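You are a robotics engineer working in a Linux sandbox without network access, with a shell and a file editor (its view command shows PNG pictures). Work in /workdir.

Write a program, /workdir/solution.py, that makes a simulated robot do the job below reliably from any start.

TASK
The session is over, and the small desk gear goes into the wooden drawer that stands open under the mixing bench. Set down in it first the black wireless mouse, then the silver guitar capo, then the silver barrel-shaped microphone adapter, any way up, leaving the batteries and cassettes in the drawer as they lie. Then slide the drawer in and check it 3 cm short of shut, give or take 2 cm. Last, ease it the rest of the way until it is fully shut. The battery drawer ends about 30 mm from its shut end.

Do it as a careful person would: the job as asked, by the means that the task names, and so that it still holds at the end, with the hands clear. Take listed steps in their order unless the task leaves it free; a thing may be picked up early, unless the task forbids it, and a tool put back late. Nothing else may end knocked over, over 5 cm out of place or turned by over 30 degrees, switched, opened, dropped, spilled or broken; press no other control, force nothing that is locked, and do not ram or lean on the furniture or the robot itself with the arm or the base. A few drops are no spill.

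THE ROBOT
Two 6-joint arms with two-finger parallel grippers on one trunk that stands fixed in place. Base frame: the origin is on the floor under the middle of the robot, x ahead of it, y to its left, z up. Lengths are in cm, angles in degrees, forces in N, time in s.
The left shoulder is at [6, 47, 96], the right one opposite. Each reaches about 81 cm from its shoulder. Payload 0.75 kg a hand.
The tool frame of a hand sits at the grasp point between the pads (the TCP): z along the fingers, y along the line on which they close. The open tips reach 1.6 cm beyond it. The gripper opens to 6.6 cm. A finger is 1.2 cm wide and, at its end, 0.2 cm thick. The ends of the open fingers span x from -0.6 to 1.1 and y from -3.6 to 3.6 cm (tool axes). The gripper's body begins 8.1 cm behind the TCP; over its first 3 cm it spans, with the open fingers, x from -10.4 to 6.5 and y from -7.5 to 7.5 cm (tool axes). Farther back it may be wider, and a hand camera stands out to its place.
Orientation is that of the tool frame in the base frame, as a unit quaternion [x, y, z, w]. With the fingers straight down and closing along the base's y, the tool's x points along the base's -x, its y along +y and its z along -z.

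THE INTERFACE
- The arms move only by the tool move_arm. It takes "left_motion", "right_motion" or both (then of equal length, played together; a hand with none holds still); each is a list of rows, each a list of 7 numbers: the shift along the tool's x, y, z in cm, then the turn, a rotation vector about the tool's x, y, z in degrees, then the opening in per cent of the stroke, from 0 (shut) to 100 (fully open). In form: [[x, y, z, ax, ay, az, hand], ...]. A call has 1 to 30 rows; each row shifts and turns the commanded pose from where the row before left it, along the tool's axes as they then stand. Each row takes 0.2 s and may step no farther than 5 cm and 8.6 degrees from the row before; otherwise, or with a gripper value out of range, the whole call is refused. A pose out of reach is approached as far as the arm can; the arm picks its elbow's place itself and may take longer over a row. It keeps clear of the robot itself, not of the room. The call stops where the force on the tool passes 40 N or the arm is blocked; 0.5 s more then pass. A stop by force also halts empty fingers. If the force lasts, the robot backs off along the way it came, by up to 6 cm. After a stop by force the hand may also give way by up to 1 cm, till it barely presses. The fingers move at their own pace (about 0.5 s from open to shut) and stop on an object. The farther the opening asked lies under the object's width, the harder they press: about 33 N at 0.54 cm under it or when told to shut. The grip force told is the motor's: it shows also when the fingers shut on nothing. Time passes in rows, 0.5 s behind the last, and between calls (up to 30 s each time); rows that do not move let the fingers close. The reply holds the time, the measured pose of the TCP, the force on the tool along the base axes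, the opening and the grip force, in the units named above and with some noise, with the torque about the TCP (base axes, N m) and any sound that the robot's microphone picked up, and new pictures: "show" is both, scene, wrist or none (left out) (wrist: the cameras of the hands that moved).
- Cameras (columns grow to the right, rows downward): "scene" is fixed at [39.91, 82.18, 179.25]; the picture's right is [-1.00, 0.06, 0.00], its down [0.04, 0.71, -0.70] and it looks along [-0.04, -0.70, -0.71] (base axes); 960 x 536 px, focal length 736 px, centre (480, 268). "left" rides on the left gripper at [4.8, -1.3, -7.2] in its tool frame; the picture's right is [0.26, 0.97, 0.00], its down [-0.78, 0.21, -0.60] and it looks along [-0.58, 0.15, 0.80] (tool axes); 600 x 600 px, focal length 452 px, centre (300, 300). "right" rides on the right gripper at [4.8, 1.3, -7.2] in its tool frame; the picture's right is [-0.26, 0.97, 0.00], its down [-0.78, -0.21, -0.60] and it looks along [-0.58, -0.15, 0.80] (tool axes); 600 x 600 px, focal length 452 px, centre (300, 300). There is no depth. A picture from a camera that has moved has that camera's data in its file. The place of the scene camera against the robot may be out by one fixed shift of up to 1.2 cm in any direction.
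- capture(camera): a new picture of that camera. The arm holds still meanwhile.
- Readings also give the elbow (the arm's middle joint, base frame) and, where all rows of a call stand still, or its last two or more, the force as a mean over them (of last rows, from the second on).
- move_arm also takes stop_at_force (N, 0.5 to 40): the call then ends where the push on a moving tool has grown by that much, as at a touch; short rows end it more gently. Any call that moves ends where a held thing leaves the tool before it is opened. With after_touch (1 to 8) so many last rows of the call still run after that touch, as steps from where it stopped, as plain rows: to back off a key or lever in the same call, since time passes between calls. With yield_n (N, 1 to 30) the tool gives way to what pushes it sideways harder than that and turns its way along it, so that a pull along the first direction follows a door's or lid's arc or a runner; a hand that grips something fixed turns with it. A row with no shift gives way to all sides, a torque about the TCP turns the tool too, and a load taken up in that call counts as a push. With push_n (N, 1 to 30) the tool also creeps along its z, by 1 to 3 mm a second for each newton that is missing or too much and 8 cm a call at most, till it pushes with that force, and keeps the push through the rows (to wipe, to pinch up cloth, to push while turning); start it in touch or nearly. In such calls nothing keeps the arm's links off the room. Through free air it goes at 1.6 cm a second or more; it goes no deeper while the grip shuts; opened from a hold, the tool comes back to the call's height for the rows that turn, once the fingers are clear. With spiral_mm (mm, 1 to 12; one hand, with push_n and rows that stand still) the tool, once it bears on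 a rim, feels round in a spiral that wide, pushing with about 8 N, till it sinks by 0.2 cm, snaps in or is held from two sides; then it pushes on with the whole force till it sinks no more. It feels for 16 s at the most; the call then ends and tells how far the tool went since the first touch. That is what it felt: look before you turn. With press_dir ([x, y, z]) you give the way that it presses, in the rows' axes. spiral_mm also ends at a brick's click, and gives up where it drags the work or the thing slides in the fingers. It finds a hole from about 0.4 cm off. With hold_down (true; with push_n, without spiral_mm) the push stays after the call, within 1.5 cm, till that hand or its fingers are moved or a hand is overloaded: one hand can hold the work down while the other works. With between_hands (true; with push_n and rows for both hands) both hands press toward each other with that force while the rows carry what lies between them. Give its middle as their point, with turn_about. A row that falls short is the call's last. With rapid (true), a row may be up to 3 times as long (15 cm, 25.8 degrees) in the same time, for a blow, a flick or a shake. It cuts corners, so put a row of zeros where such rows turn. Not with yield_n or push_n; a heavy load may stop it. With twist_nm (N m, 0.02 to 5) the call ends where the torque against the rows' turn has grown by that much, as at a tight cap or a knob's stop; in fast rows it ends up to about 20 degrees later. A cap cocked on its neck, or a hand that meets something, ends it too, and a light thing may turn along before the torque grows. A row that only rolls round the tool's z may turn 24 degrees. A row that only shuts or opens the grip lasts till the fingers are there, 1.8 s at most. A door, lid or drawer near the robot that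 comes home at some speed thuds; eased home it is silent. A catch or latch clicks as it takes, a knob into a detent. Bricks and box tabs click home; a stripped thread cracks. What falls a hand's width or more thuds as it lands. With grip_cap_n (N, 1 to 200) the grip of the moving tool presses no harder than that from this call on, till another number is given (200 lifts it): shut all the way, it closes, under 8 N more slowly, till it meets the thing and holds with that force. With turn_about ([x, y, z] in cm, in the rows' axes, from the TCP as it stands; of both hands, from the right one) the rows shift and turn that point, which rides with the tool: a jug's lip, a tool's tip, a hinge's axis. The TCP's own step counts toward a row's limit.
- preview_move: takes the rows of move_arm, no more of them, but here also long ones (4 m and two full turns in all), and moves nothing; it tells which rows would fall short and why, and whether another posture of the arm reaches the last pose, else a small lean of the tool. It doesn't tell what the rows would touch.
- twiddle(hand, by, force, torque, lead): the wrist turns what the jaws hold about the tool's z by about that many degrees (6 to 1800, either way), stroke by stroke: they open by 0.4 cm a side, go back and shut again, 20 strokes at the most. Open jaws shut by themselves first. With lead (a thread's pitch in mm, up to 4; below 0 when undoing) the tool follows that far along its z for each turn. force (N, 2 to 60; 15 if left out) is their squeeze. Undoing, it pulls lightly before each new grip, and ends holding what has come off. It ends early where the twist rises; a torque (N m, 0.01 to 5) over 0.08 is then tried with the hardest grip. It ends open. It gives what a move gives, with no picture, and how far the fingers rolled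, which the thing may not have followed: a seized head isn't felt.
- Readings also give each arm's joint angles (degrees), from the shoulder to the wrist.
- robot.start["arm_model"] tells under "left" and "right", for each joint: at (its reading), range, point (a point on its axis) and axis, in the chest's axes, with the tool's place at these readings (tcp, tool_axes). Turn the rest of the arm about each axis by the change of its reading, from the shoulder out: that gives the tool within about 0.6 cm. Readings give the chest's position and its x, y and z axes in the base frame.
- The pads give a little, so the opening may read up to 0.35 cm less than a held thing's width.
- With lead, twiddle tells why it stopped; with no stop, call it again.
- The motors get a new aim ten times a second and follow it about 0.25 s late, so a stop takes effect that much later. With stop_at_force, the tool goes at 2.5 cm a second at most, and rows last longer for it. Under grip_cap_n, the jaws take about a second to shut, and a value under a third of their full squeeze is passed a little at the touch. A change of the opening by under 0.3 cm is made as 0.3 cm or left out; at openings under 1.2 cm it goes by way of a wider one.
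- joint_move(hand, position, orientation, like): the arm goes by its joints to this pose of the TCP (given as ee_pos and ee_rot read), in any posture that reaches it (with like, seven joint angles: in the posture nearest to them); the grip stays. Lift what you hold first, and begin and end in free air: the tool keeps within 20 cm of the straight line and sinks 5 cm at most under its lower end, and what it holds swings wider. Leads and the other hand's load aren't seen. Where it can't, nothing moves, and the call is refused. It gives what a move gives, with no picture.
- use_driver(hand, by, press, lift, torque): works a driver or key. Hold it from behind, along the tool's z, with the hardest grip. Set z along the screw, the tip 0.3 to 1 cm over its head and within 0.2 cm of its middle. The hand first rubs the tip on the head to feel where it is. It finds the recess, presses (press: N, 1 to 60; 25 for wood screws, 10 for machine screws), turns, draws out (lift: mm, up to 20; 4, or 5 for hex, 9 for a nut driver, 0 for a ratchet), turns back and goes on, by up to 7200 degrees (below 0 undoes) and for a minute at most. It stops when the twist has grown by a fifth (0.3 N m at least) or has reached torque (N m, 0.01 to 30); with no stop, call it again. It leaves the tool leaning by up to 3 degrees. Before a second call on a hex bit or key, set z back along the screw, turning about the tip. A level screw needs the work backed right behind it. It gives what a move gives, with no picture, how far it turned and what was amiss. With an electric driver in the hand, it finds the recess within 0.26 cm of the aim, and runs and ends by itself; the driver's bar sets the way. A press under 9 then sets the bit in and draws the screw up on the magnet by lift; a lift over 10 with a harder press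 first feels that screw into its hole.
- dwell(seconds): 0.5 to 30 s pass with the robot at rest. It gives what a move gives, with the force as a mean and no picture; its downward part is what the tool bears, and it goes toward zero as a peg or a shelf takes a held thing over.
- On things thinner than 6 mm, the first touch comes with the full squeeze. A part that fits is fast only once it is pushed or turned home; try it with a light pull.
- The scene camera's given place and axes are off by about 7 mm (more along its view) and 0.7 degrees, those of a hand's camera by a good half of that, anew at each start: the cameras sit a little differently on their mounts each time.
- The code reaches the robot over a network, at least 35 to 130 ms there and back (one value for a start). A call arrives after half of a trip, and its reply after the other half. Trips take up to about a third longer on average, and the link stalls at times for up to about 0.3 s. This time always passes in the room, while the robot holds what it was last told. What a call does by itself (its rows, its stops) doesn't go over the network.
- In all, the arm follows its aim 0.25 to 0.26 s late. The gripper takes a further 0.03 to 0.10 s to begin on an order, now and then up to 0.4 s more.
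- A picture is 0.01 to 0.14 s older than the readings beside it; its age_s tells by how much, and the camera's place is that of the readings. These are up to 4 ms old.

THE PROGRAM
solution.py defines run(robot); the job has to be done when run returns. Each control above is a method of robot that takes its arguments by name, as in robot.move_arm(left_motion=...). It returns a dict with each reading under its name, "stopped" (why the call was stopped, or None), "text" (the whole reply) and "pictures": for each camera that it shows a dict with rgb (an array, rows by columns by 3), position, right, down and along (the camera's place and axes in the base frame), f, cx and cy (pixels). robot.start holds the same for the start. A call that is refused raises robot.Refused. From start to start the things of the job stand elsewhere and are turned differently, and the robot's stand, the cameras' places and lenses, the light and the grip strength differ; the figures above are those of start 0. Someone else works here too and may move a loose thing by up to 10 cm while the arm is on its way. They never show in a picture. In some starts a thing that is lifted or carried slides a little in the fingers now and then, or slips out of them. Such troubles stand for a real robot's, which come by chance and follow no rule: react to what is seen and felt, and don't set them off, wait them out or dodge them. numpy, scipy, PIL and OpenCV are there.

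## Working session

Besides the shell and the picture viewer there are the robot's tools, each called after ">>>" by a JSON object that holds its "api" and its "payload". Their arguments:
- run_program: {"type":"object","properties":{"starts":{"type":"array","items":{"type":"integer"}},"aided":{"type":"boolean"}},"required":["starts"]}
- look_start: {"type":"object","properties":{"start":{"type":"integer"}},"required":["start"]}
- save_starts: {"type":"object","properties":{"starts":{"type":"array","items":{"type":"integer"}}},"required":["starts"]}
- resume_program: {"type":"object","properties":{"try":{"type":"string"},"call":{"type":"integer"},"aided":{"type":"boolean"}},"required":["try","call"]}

Start 0 reads:
t: 0.0
left_ee_pos: [35.37, 68.33, 101.49]
left_ee_rot: [-0.001, 1.0, -0.01, -0.014]
left_wrist_force: [0.1, 0.4, 0.0]
left_moment: [-0.05, 0.0, 0.0]
left_width: 6.59
left_grip_force: 0.1
left_joint angles: [-36.0, 2.6, 0.0, 95.6, 0.0, 83.8, -35.9]
left_elbow: [11.91, 51.29, 125.7]
right_ee_pos: [32.27, -14.6, 102.13]
right_ee_rot: [0.0, 1.0, -0.004, -0.003]
right_wrist_force: [-0.1, 1.4, -0.5]
right_moment: [0.04, -0.03, 0.0]
right_width: 6.59
right_grip_force: 0.1
right_joint angles: [50.9, 11.9, 0.0, 82.0, 0.0, 86.8, 50.9]
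right_elbow: [13.62, -37.68, 124.09]
chest position: [-0.01, 0.0, 96.01]
chest axes: [[1.0, 0.0, 0.0], [0.0, 1.0, 0.0], [0.0, 0.0, 1.0]]
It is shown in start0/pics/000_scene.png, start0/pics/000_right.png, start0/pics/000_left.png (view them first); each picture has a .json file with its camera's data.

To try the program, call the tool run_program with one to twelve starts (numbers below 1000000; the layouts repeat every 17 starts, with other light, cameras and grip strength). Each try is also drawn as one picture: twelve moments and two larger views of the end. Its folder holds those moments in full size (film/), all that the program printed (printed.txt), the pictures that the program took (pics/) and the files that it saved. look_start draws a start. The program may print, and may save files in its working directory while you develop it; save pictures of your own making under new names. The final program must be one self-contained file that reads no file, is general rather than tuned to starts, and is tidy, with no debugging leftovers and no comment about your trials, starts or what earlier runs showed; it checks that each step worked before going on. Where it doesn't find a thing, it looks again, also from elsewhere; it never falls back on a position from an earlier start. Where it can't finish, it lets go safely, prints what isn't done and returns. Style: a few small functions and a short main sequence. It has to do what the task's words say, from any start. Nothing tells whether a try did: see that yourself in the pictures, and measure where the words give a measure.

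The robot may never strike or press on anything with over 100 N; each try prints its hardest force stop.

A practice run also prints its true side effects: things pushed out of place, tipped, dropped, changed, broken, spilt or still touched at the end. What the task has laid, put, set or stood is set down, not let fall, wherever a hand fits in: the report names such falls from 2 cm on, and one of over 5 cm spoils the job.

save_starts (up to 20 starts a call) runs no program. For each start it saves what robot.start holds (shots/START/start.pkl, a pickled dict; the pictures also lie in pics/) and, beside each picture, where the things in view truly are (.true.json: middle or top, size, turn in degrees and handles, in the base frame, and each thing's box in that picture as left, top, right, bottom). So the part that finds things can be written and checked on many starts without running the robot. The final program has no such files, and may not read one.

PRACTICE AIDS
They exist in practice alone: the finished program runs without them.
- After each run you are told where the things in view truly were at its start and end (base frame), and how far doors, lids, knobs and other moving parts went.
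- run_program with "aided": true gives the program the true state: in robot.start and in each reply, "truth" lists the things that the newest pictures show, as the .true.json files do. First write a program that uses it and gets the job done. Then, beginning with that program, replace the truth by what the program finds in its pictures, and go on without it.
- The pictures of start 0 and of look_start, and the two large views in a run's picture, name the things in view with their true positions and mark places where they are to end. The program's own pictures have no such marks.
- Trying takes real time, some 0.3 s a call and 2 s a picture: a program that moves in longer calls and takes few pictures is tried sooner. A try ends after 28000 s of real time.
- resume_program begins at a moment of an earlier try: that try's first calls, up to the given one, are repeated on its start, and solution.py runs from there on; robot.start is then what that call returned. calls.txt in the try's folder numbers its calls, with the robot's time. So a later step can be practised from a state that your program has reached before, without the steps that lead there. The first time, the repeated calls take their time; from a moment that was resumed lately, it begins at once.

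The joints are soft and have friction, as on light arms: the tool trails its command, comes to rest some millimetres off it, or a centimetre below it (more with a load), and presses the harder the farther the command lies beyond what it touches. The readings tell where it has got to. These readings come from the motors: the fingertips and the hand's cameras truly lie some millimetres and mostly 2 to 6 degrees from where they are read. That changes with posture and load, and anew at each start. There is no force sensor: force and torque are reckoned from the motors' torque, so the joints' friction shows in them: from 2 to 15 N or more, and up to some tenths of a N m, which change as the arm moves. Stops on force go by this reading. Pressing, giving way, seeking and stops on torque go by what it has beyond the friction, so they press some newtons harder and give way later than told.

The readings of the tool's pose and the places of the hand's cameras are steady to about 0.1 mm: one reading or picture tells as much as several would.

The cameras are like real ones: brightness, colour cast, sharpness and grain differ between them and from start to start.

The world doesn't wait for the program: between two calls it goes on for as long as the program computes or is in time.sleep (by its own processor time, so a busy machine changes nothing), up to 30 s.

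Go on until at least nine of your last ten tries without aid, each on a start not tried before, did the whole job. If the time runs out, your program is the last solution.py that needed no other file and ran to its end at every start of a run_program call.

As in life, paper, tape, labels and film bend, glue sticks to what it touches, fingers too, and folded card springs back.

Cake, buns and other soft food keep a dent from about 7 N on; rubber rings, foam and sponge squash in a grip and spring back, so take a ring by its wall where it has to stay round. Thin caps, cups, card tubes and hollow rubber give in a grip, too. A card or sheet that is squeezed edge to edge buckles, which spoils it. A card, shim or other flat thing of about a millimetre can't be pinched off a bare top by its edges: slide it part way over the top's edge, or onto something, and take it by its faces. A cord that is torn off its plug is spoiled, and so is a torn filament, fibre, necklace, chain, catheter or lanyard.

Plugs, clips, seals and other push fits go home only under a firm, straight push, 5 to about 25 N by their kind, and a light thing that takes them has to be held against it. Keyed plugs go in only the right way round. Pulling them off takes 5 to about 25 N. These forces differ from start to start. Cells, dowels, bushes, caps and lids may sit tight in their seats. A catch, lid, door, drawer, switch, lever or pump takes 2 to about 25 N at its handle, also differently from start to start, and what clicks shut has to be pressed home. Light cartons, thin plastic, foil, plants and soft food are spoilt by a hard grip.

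```bash
cd /workdir; ls -laR . | head -50; for f in start0/pics/*.json; do echo $f; cat $f; echo; done; nproc; free -g; python3 -V; python3 -c "import cv2, scipy, numpy; print(cv2.__version__, scipy.__version__, numpy.__version__)"; pip list 2>/dev/null
```

```text
.:
total 16
drwxr-xr-x  4 agent agent 4096 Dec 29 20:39 .
drwxr-xr-x 22 root  root  4096 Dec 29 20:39 ..
drwxr-xr-x  2 agent agent 4096 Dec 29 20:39 pics
drwxr-xr-x  3 agent agent 4096 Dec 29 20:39 start0

./pics:
total 8
drwxr-xr-x 2 agent agent 4096 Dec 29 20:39 .
drwxr-xr-x 4 agent agent 4096 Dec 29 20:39 ..

./start0:
total 12
drwxr-xr-x 3 agent agent 4096 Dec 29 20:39 .
drwxr-xr-x 4 agent agent 4096 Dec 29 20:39 ..
drwxr-xr-x 2 agent agent 4096 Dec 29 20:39 pics

./start0/pics:
total 1532
drwxr-xr-x 2 agent agent   4096 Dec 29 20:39 .
drwxr-xr-x 3 agent agent   4096 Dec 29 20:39 ..
-rw-r--r-- 1 agent agent    197 Jan  1  1970 000_left.json
-rw-r--r-- 1 agent agent 376341 Jan  1  1970 000_left.png
-rw-r--r-- 1 agent agent    198 Jan  1  1970 000_right.json
-rw-r--r-- 1 agent agent 411721 Jan  1  1970 000_right.png
-rw-r--r-- 1 agent agent    195 Jan  1  1970 000_scene.json
-rw-r--r-- 1 agent agent 757520 Jan  1  1970 000_scene.png
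start0/pics/000_left.json
{"position": [30.74, 67.28, 108.89], "right": [-0.2579, 0.9661, -0.0104], "down": [0.7913, 0.2174, 0.5715], "along": [0.5544, 0.1392, -0.8205], "f": 452.3, "cx": 300.0, "cy": 300.0, "age_s": 0.102}
start0/pics/000_right.json
{"position": [27.51, -13.26, 109.34], "right": [0.2556, 0.9667, -0.0094], "down": [0.7794, -0.2004, 0.5935], "along": [0.5719, -0.159, -0.8048], "f": 452.3, "cx": 300.0, "cy": 300.0, "age_s": 0.092}
start0/pics/000_scene.json
{"position": [39.91, 82.18, 179.25], "right": [-0.9984, 0.0566, 0.0], "down": [0.0403, 0.7108, -0.7022], "along": [-0.0398, -0.7011, -0.712], "f": 736.3, "cx": 480.0, "cy": 268.0, "age_s": 0.096}
2
               total        used        free      shared  buff/cache   available
Mem:               3           0           3           0           0           3
Swap:              0           0           0
Python 3.13.15
4.12.0 1.16.1 2.3.5
```

View /workdir/start0/pics/000_scene.png

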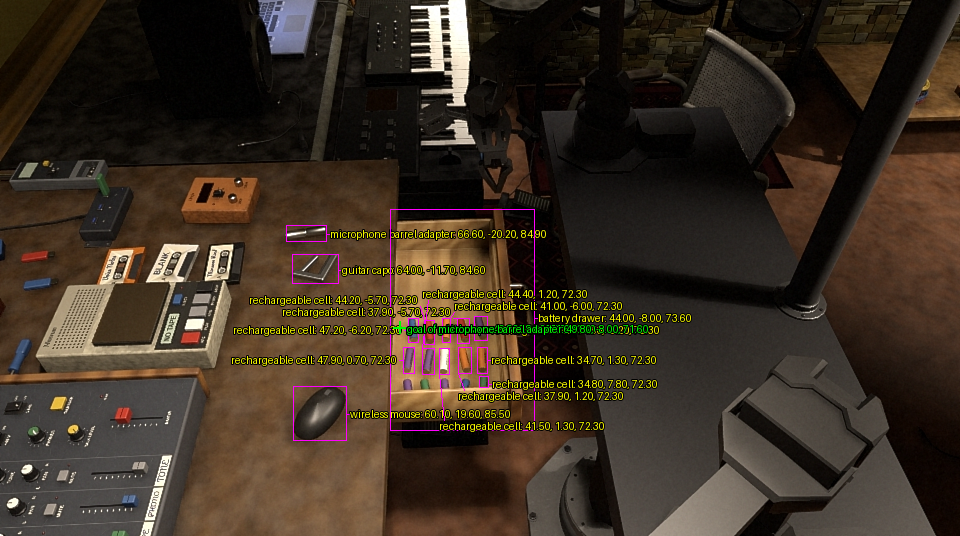

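View /workdir/start0/pics/000_right.png

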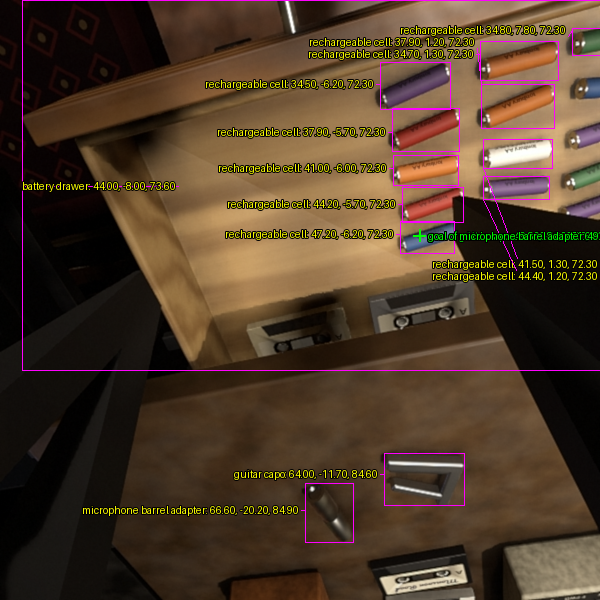

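View /workdir/start0/pics/000_left.png

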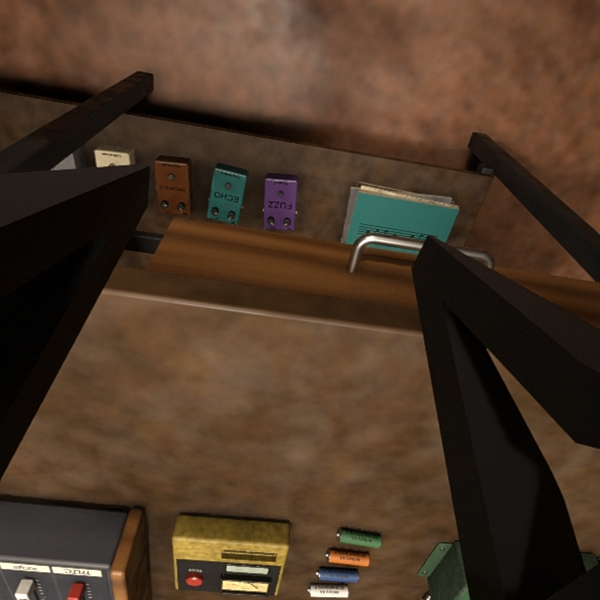

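>>> {"api": "save_starts", "payload": {"starts": [0,1,2,3,4,5,6,7,8,9,10,11,12,13,14,15,16]}}

```text
shots/0: start.pkl, pics/000_scene.true.json, pics/000_right.true.json, pics/000_left.true.json
shots/1: start.pkl, pics/000_scene.true.json, pics/000_right.true.json, pics/000_left.true.json
shots/2: start.pkl, pics/000_scene.true.json, pics/000_right.true.json, pics/000_left.true.json
shots/3: start.pkl, pics/000_scene.true.json, pics/000_right.true.json, pics/000_left.true.json
shots/4: start.pkl, pics/000_scene.true.json, pics/000_right.true.json, pics/000_left.true.json
shots/5: start.pkl, pics/000_scene.true.json, pics/000_right.true.json, pics/000_left.true.json
shots/6: start.pkl, pics/000_scene.true.json, pics/000_right.true.json, pics/000_left.true.json
shots/7: start.pkl, pics/000_scene.true.json, pics/000_right.true.json, pics/000_left.true.json
shots/8: start.pkl, pics/000_scene.true.json, pics/000_right.true.json, pics/000_left.true.json
shots/9: start.pkl, pics/000_scene.true.json, pics/000_right.true.json, pics/000_left.true.json
shots/10: start.pkl, pics/000_scene.true.json, pics/000_right.true.json, pics/000_left.true.json
shots/11: start.pkl, pics/000_scene.true.json, pics/000_right.true.json, pics/000_left.true.json
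shots/12: start.pkl, pics/000_scene.true.json, pics/000_right.true.json, pics/000_left.true.json
shots/13: start.pkl, pics/000_scene.true.json, pics/000_right.true.json, pics/000_left.true.json
shots/14: start.pkl, pics/000_scene.true.json, pics/000_right.true.json, pics/000_left.true.json
shots/15: start.pkl, pics/000_scene.true.json, pics/000_right.true.json, pics/000_left.true.json
shots/16: start.pkl, pics/000_scene.true.json, pics/000_right.true.json, pics/000_left.true.json
```

```bash
cd /workdir; ls -la shots/0 shots/0/pics; cat shots/0/pics/000_scene.true.json; echo; python3 -c "
import pickle
d=pickle.load(open('shots/0/start.pkl','rb'))
for k,v in d.items():
    if k=='pictures':
        for c,p in v.items(): print(c,{a:(b if a!='rgb' else b.shape) for a,b in p.items()})
    else: print(k,':',v)
"
```

```text
shots/0:
total 3636
drwxr-xr-x  3 agent agent    4096 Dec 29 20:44 .
drwxr-xr-x 19 agent agent    4096 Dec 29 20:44 ..
drwxr-xr-x  2 agent agent    4096 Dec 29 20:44 pics
-rw-r--r--  1 agent agent 3708290 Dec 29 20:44 start.pkl

shots/0/pics:
total 1584
drwxr-xr-x 2 agent agent   4096 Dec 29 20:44 .
drwxr-xr-x 3 agent agent   4096 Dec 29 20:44 ..
-rw-r--r-- 1 agent agent    197 Jan  1  1970 000_left.json
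-rw-r--r-- 1 agent agent 405386 Jan  1  1970 000_left.png
-rw-r--r-- 1 agent agent   2239 Jan  1  1970 000_left.true.json
-rw-r--r-- 1 agent agent    198 Jan  1  1970 000_right.json
-rw-r--r-- 1 agent agent 405829 Jan  1  1970 000_right.png
-rw-r--r-- 1 agent agent   2607 Jan  1  1970 000_right.true.json
-rw-r--r-- 1 agent agent    195 Jan  1  1970 000_scene.json
-rw-r--r-- 1 agent agent 773202 Jan  1  1970 000_scene.png
-rw-r--r-- 1 agent agent   2674 Jan  1  1970 000_scene.true.json
{"time_s": 0.0, "things": [{"name": "wireless mouse", "centre": [60.1, 19.6, 85.5], "size": [5.2, 8.0, 3.0], "yaw": 148.0, "tilt": 0, "foot_top_z": [84.0, 87.0], "box": [293, 386, 346, 440]}, {"name": "battery drawer tray", "top": [49.8, -8.0, 71.6], "size": [40.0, 36.0], "yaw": -90.0}, {"name": "guitar capo", "centre": [64.0, -11.7, 84.6], "size": [6.7, 6.0, 1.2], "yaw": 72.0, "tilt": 0, "foot_top_z": [84.0, 85.2], "box": [292, 254, 338, 283]}, {"name": "microphone barrel adapter", "centre": [66.6, -20.2, 84.9], "size": [7.0, 1.8, 1.8], "yaw": -169.0, "tilt": 0, "foot_top_z": [84.0, 85.8], "box": [286, 225, 326, 241]}, {"name": "battery drawer", "centre": [44.0, -8.0, 73.6], "handles": [[25.4, -8.0, 75.0]], "moves": "slides", "axis": [-1.0, 0.0, 0.0], "now": 22.0, "shut_open": [0.0, 30.0], "box": [390, 209, 534, 430]}, {"name": "rechargeable cell", "centre": [34.5, -6.2, 72.3], "size": [5.0, 1.3, 1.3], "yaw": -81.0, "tilt": 0, "foot_top_z": [71.6, 72.9], "box": [474, 316, 487, 340]}, {"name": "rechargeable cell", "centre": [37.9, -5.7, 72.3], "size": [5.0, 1.3, 1.3], "yaw": -81.0, "tilt": 0, "foot_top_z": [71.6, 72.9], "box": [457, 318, 469, 343]}, {"name": "rechargeable cell", "centre": [41.0, -6.0, 72.3], "size": [5.0, 1.3, 1.3], "yaw": -93.0, "tilt": 0, "foot_top_z": [71.6, 72.9], "box":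 [442, 318, 450, 342]}, {"name": "rechargeable cell", "centre": [44.2, -5.7, 72.3], "size": [5.0, 1.3, 1.3], "yaw": -83.0, "tilt": 0, "foot_top_z": [71.6, 72.9], "box": [424, 320, 434, 344]}, {"name": "rechargeable cell", "centre": [34.7, 1.3, 72.3], "size": [5.0, 1.3, 1.3], "yaw": -90.0, "tilt": 0, "foot_top_z": [71.6, 72.9], "box": [477, 347, 487, 373]}, {"name": "rechargeable cell", "centre": [37.9, 1.2, 72.3], "size": [5.0, 1.3, 1.3], "yaw": -81.0, "tilt": 0, "foot_top_z": [71.6, 72.9], "box": [458, 347, 471, 373]}, {"name": "rechargeable cell", "centre": [47.2, -6.2, 72.3], "size": [5.0, 1.3, 1.3], "yaw": -85.0, "tilt": 0, "foot_top_z": [71.6, 72.9], "box": [408, 318, 418, 342]}, {"name": "rechargeable cell", "centre": [41.5, 1.3, 72.3], "size": [5.0, 1.3, 1.3], "yaw": -94.0, "tilt": 0, "foot_top_z": [71.6, 72.9], "box": [439, 348, 449, 374]}, {"name": "rechargeable cell", "centre": [44.4, 1.2, 72.3], "size": [5.0, 1.3, 1.3], "yaw": -99.0, "tilt": 0, "foot_top_z": [71.6, 72.9], "box": [422, 348, 434, 374]}, {"name": "rechargeable cell", "centre": [47.9, 0.7, 72.3], "size": [5.0, 1.3, 1.3], "yaw": -97.0, "tilt": 0, "foot_top_z": [71.6, 72.9], "box": [403, 347, 414, 373]}, {"name": "rechargeable cell", "centre": [34.8, 7.8, 72.3], "size": [5.0, 1.3, 1.3], "yaw": -94.0, "tilt": 0, "foot_top_z": [71.6, 72.9], "box": [479, 376, 488, 387]}]}
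stopped : None
text : t: 0.0
left_ee_pos: [35.37, 68.33, 101.49]
left_ee_rot: [-0.001, 1.0, -0.01, -0.014]
left_wrist_force: [0.1, 0.4, 0.0]
left_moment: [-0.05, 0.0, 0.0]
left_width: 6.59
left_grip_force: 0.1
left_joint angles: [-36.0, 2.6, 0.0, 95.6, 0.0, 83.8, -35.9]
left_elbow: [11.91, 51.29, 125.7]
right_ee_pos: [32.27, -14.6, 102.13]
right_ee_rot: [0.0, 1.0, -0.004, -0.003]
right_wrist_force: [-0.1, 1.4, -0.5]
right_moment: [0.04, -0.03, 0.0]
right_width: 6.59
right_grip_force: 0.1
right_joint angles: [50.9, 11.9, 0.0, 82.0, 0.0, 86.8, 50.9]
right_elbow: [13.62, -37.68, 124.09]
chest position: [-0.01, 0.0, 96.01]
chest axes: [[1.0, 0.0, 0.0], [0.0, 1.0, 0.0], [0.0, 0.0, 1.0]]
t : 0.0
left_ee_pos : [35.37, 68.33, 101.49]
left_ee_rot : [-0.001, 1.0, -0.01, -0.014]
left_wrist_force : [0.1, 0.4, 0.0]
left_moment : [-0.05, 0.0, 0.0]
left_width : 6.59
left_grip_force : 0.1
left_joint angles : [-36.0, 2.6, 0.0, 95.6, 0.0, 83.8, -35.9]
left_elbow : [11.91, 51.29, 125.7]
right_ee_pos : [32.27, -14.6, 102.13]
right_ee_rot : [0.0, 1.0, -0.004, -0.003]
right_wrist_force : [-0.1, 1.4, -0.5]
right_moment : [0.04, -0.03, 0.0]
right_width : 6.59
right_grip_force : 0.1
right_joint angles : [50.9, 11.9, 0.0, 82.0, 0.0, 86.8, 50.9]
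right_elbow : [13.62, -37.68, 124.09]
chest position : [-0.01, 0.0, 96.01]
chest axes : [[1.0, 0.0, 0.0], [0.0, 1.0, 0.0], [0.0, 0.0, 1.0]]
scene {'position': array([ 39.91,  82.18, 179.25]), 'right': array([-0.9984,  0.0566,  0.    ]), 'down': array([ 0.0403,  0.7108, -0.7022]), 'along': array([-0.0398, -0.7011, -0.712 ]), 'f': 736.3, 'cx': 480.0, 'cy': 268.0, 'age_s': 0.096, 'rgb': (536, 960, 3)}
right {'position': array([ 27.51, -13.26, 109.34]), 'right': array([ 0.2556,  0.9667, -0.0094]), 'down': array([ 0.7794, -0.2004,  0.5935]), 'along': array([ 0.5719, -0.159 , -0.8048]), 'f': 452.3, 'cx': 300.0, 'cy': 300.0, 'age_s': 0.092, 'rgb': (600, 600, 3)}
left {'position': array([ 30.74,  67.28, 108.89]), 'right': array([-0.2579,  0.9661, -0.0104]), 'down': array([0.7913, 0.2174, 0.5715]), 'along': array([ 0.5544,  0.1392, -0.8205]), 'f': 452.3, 'cx': 300.0, 'cy': 300.0, 'age_s': 0.102, 'rgb': (600, 600, 3)}
arm_model : {'left': {'at': [-35.98, 2.57, 0.0, 95.59, -0.05, 83.84, -35.93], 'range': [[-175.0, 175.0], [-104.0, 70.0], [0.0, 0.0], [2.0, 178.0], [-175.0, 175.0], [-105.0, 126.0], [-175.0, 175.0]], 'point': [[6.0, 47.0, -4.81], [6.0, 47.0, 0.0], [6.0, 47.0, 0.0], [11.9, 51.29, 29.7], [27.92, 62.92, 26.86], [35.93, 68.73, 25.44], [35.63, 68.53, 14.98]], 'axis': [[0.0, 0.0, -1.0], [-0.5875, 0.8092, 0.0], [0.0, 0.0, 0.0], [-0.5875, 0.8092, 0.0], [-0.801, -0.5816, 0.1419], [-0.5874, 0.8093, 0.0008], [0.0287, 0.0198, 0.9994]], 'slides': [False, False, False, False, False, False, False], 'tcp': [35.37, 68.34, 5.48], 'tool_axes': [[-0.9996, -0.0014, 0.0279], [-0.0019, 0.9998, -0.0198], [-0.0279, -0.0198, -0.9994]]}, 'right': {'at': [50.94, 11.88, 0.0, 82.01, 0.01, 86.81, 50.9], 'range': [[-175.0, 175.0], [-104.0, 70.0], [0.0, 0.0], [2.0, 178.0], [-175.0, 175.0], [-105.0, 126.0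], [-175.0, 175.0]], 'point': [[6.0, -47.0, -4.8], [6.0, -47.0, 0.0], [6.0, -47.0, 0.0], [13.56, -37.68, 28.13], [26.14, -22.18, 26.77], [32.42, -14.44, 26.09], [32.34, -14.54, 15.62]], 'axis': [[0.0, 0.0, 1.0], [-0.7765, 0.6301, 0.0], [0.0, 0.0, 0.0], [-0.7765, 0.6301, 0.0], [0.6286, 0.7747, -0.0679], [-0.7765, 0.6301, 0.0002], [-0.0079, -0.0094, -0.9999]], 'slides': [False, False, False, False, False, False, False], 'tcp': [32.27, -14.62, 6.12], 'tool_axes': [[-1.0, 0.0, 0.0071], [-0.0001, 1.0, -0.0094], [-0.0071, -0.0094, -0.9999]]}}
```

```bash
cd /workdir; mkdir -p dev; cat > dev/summ.py <<'E'
import json,pickle,sys,glob,os
import numpy as np
for s in sorted(int(os.path.basename(p)) for p in glob.glob('shots/*')):
    d=pickle.load(open(f'shots/{s}/start.pkl','rb'))
    T={}
    cells=[]
    for c in ['scene','right','left']:
        for t in json.load(open(f'shots/{s}/pics/000_{c}.true.json'))['things']:
            if t['name']=='rechargeable cell': cells.append(tuple(t['centre']))
            else: T.setdefault(t['name'],t)
    print('==',s,'R',d['right_ee_pos'],'L',d['left_ee_pos'],'cam',d['pictures']['scene']['position'],d['pictures']['scene']['along'],d['pictures']['scene']['f'], d['pictures']['right']['f'],d['chest position'])
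    for n,t in T.items():
        if n in('wireless mouse','guitar capo','microphone barrel adapter'): print('   ',n,t['centre'],t['size'],t['yaw'],t['tilt'])
        elif n=='battery drawer': print('   ',n,t['centre'],t['handles'],t['axis'],t['now'],t['shut_open'])
        elif n=='battery drawer tray': print('   ',n,t['top'],t['size'],t['yaw'])
    c=np.array(sorted(set(cells)))
    print('    cells',len(c),c.min(0),c.max(0), [n for n in T if n not in('wireless mouse','guitar capo','microphone barrel adapter','battery drawer','battery drawer tray')])
E
python3 dev/summ.py
```

```text
== 0 R [32.27, -14.6, 102.13] L [35.37, 68.33, 101.49] cam [ 39.91  82.18 179.25] [-0.0398 -0.7011 -0.712 ] 736.3 452.3 [-0.01, 0.0, 96.01]
    wireless mouse [60.1, 19.6, 85.5] [5.2, 8.0, 3.0] 148.0 0
    battery drawer tray [49.8, -8.0, 71.6] [40.0, 36.0] -90.0
    guitar capo [64.0, -11.7, 84.6] [6.7, 6.0, 1.2] 72.0 0
    microphone barrel adapter [66.6, -20.2, 84.9] [7.0, 1.8, 1.8] -169.0 0
    battery drawer [44.0, -8.0, 73.6] [[25.4, -8.0, 75.0]] [-1.0, 0.0, 0.0] 22.0 [0.0, 30.0]
    cells 11 [34.5 -6.2 72.3] [47.9  7.8 72.3] []
== 1 R [34.65, -7.32, 101.99] L [29.24, 74.98, 103.19] cam [ 56.22  99.93 161.09] [-0.115  -0.7252 -0.6789] 577.1 452.3 [-0.0, -0.0, 95.99]
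    wireless mouse [74.9, 28.6, 85.5] [5.2, 8.0, 3.0] 114.0 0
    battery drawer tray [54.8, 7.0, 71.6] [40.0, 36.0] -90.0
    guitar capo [59.7, 8.2, 84.6] [6.7, 6.0, 1.2] 177.0 0
    microphone barrel adapter [61.1, -15.1, 84.9] [7.0, 1.8, 1.8] 52.0 0
    battery drawer [49.0, 7.0, 73.6] [[30.4, 7.0, 75.0]] [-1.0, 0.0, 0.0] 22.0 [0.0, 30.0]
    cells 10 [39.5  8.8 72.3] [52.9 16.3 72.3] ['cassette']
== 2 R [28.47, -5.58, 105.4] L [34.56, 23.59, 105.37] cam [ 44.08 -47.6  157.1 ] [ 0.0565  0.6857 -0.7256] 736.3 452.3 [0.0, 0.0, 96.02]
    wireless mouse [59.4, 16.9, 85.5] [5.2, 8.0, 3.0] -87.0 0
    battery drawer tray [49.8, 12.0, 71.6] [40.0, 36.0] -90.0
    guitar capo [68.5, 16.7, 84.6] [6.7, 6.0, 1.2] -97.0 0
    microphone barrel adapter [60.1, -7.8, 84.9] [7.0, 1.8, 1.8] 156.0 0
    battery drawer [44.0, 12.0, 73.6] [[25.4, 12.0, 75.0]] [-1.0, 0.0, 0.0] 22.0 [0.0, 30.0]
    cells 11 [34.5 13.8 72.3] [44.7 28.2 72.3] []
== 3 R [26.47, -11.76, 107.04] L [31.24, 16.78, 111.08] cam [ 37.42  81.87 141.02] [-0.007  -0.8359 -0.5488] 736.3 452.3 [0.0, -0.01, 96.0]
    wireless mouse [60.1, 26.8, 85.5] [5.2, 8.0, 3.0] 100.0 0
    battery drawer tray [49.8, 2.0, 71.6] [40.0, 36.0] -90.0
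    guitar capo [66.3, -7.6, 84.6] [6.7, 6.0, 1.2] -168.0 0
    microphone barrel adapter [52.9, -0.4, 84.9] [7.0, 1.8, 1.8] -159.0 0
    battery drawer [44.0, 2.0, 73.6] [[25.4, 2.0, 75.0]] [-1.0, 0.0, 0.0] 22.0 [0.0, 30.0]
    cells 11 [34.5  3.8 72.3] [44.7 18.2 72.3] []
== 4 R [31.76, -27.3, 109.06] L [39.1, 61.93, 100.78] cam [ 34.73  95.61 159.51] [ 0.0062 -0.8701 -0.4928] 736.3 452.3 [-0.01, -0.0, 95.99]
    wireless mouse [62.3, 7.5, 85.5] [5.2, 8.0, 3.0] 76.0 0
    battery drawer tray [49.8, -18.0, 71.6] [40.0, 36.0] -90.0
    guitar capo [63.7, -18.0, 84.6] [6.7, 6.0, 1.2] 125.0 0
    microphone barrel adapter [59.3, -35.9, 84.9] [7.0, 1.8, 1.8] -52.0 0
    battery drawer [44.0, -18.0, 73.6] [[25.4, -18.0, 75.0]] [-1.0, 0.0, 0.0] 22.0 [0.0, 30.0]
    cells 10 [ 34.5 -16.2  72.3] [78.5 72.5 84.7] ['adapter drawer']
== 5 R [33.63, -11.17, 104.83] L [31.6, 72.71, 101.02] cam [ 38.75 102.4  164.39] [-0.0107 -0.8098 -0.5866] 736.3 452.3 [-0.0, 0.01, 95.99]
    wireless mouse [64.5, 27.3, 85.5] [5.2, 8.0, 3.0] 81.0 0
    battery drawer tray [49.8, 2.0, 71.6] [40.0, 36.0] -90.0
    guitar capo [59.7, -4.9, 84.6] [6.7, 6.0, 1.2] -137.0 0
    microphone barrel adapter [67.7, -14.8, 84.9] [7.0, 1.8, 1.8] -112.0 0
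    battery drawer [44.0, 2.0, 73.6] [[25.4, 2.0, 75.0]] [-1.0, 0.0, 0.0] 22.0 [0.0, 30.0]
    cells 10 [34.5  3.8 72.3] [47.9 11.3 72.3] ['cassette']
== 6 R [30.81, -17.48, 106.19] L [33.01, 71.24, 100.86] cam [ 39.63  82.76 177.4 ] [ 0.0144 -0.7    -0.714 ] 736.3 452.3 [-0.01, -0.02, 96.0]
    wireless mouse [69.0, 18.1, 85.5] [5.2, 8.0, 3.0] -108.0 0
    battery drawer tray [54.8, 2.0, 71.6] [40.0, 36.0] -90.0
    guitar capo [64.9, -10.5, 84.6] [6.7, 6.0, 1.2] -145.0 0
    microphone barrel adapter [61.4, -20.2, 84.9] [7.0, 1.8, 1.8] 13.0 0
    battery drawer [49.0, 2.0, 73.6] [[30.4, 2.0, 75.0]] [-1.0, 0.0, 0.0] 22.0 [0.0, 30.0]
    cells 4 [39.5  3.8 72.3] [49.2  4.3 72.3] ['arranger keyboard pitch bend lever']
== 7 R [29.02, -20.36, 113.03] L [35.28, 68.45, 101.36] cam [ 46.8  -54.94 168.71] [-0.0627  0.6557 -0.7524] 588.8 452.3 [0.01, 0.01, 96.01]
    wireless mouse [65.3, 13.3, 85.5] [5.2, 8.0, 3.0] -124.0 0
    battery drawer tray [59.8, -8.0, 71.6] [40.0, 36.0] -90.0
    guitar capo [66.8, -9.7, 84.6] [6.7, 6.0, 1.2] 71.0 0
    microphone barrel adapter [65.3, -19.7, 84.9] [7.0, 1.8, 1.8] 169.0 0
    battery drawer [54.0, -8.0, 73.6] [[35.4, -8.0, 75.0]] [-1.0, 0.0, 0.0] 22.0 [0.0, 30.0]Traceback (most recent call last):
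  File "/workdir/dev/summ.py", line 17, in <module>
    print('    cells',len(c),c.min(0),c.max(0), [n for n in T if n not in('wireless mouse','guitar capo','microphone barrel adapter','battery drawer','battery drawer tray')])
                             ~~~~~^^^
    return umr_minimum(a, axis, None, out, keepdims, initial, where)
ValueError: zero-size array to reduction operation minimum which has no identity
```

```bash
cd /workdir; cat > dev/mont.py <<'E'
import sys,cv2,numpy as np
def mont(files,cols,scale,out):
    ims=[cv2.resize(cv2.imread(f),None,fx=scale,fy=scale,interpolation=cv2.INTER_AREA) for f in files]
    for im,f in zip(ims,files): cv2.putText(im,f[-30:],(3,12),0,0.4,(0,255,255),1)
    h=max(i.shape[0] for i in ims); w=max(i.shape[1] for i in ims)
    rows=(len(ims)+cols-1)//cols
    M=np.zeros((rows*h,cols*w,3),np.uint8)
    for k,im in enumerate(ims): M[k//cols*h:k//cols*h+im.shape[0],k%cols*w:k%cols*w+im.shape[1]]=im
    cv2.imwrite(out,M)
if __name__=='__main__':
    mont(sys.argv[4:],int(sys.argv[2]),float(sys.argv[3]),sys.argv[1])
E
python3 dev/mont.py dev/m1.png 3 0.66 shots/{0,1,2,3,4,5,6,7,8}/pics/000_scene.png
python3 dev/mont.py dev/m2.png 3 0.66 shots/{9,10,11,12,13,14,15,16}/pics/000_scene.png
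python3 dev/mont.py dev/m3.png 6 0.5 shots/{0..16}/pics/000_right.png
```

```text
(no output)
```

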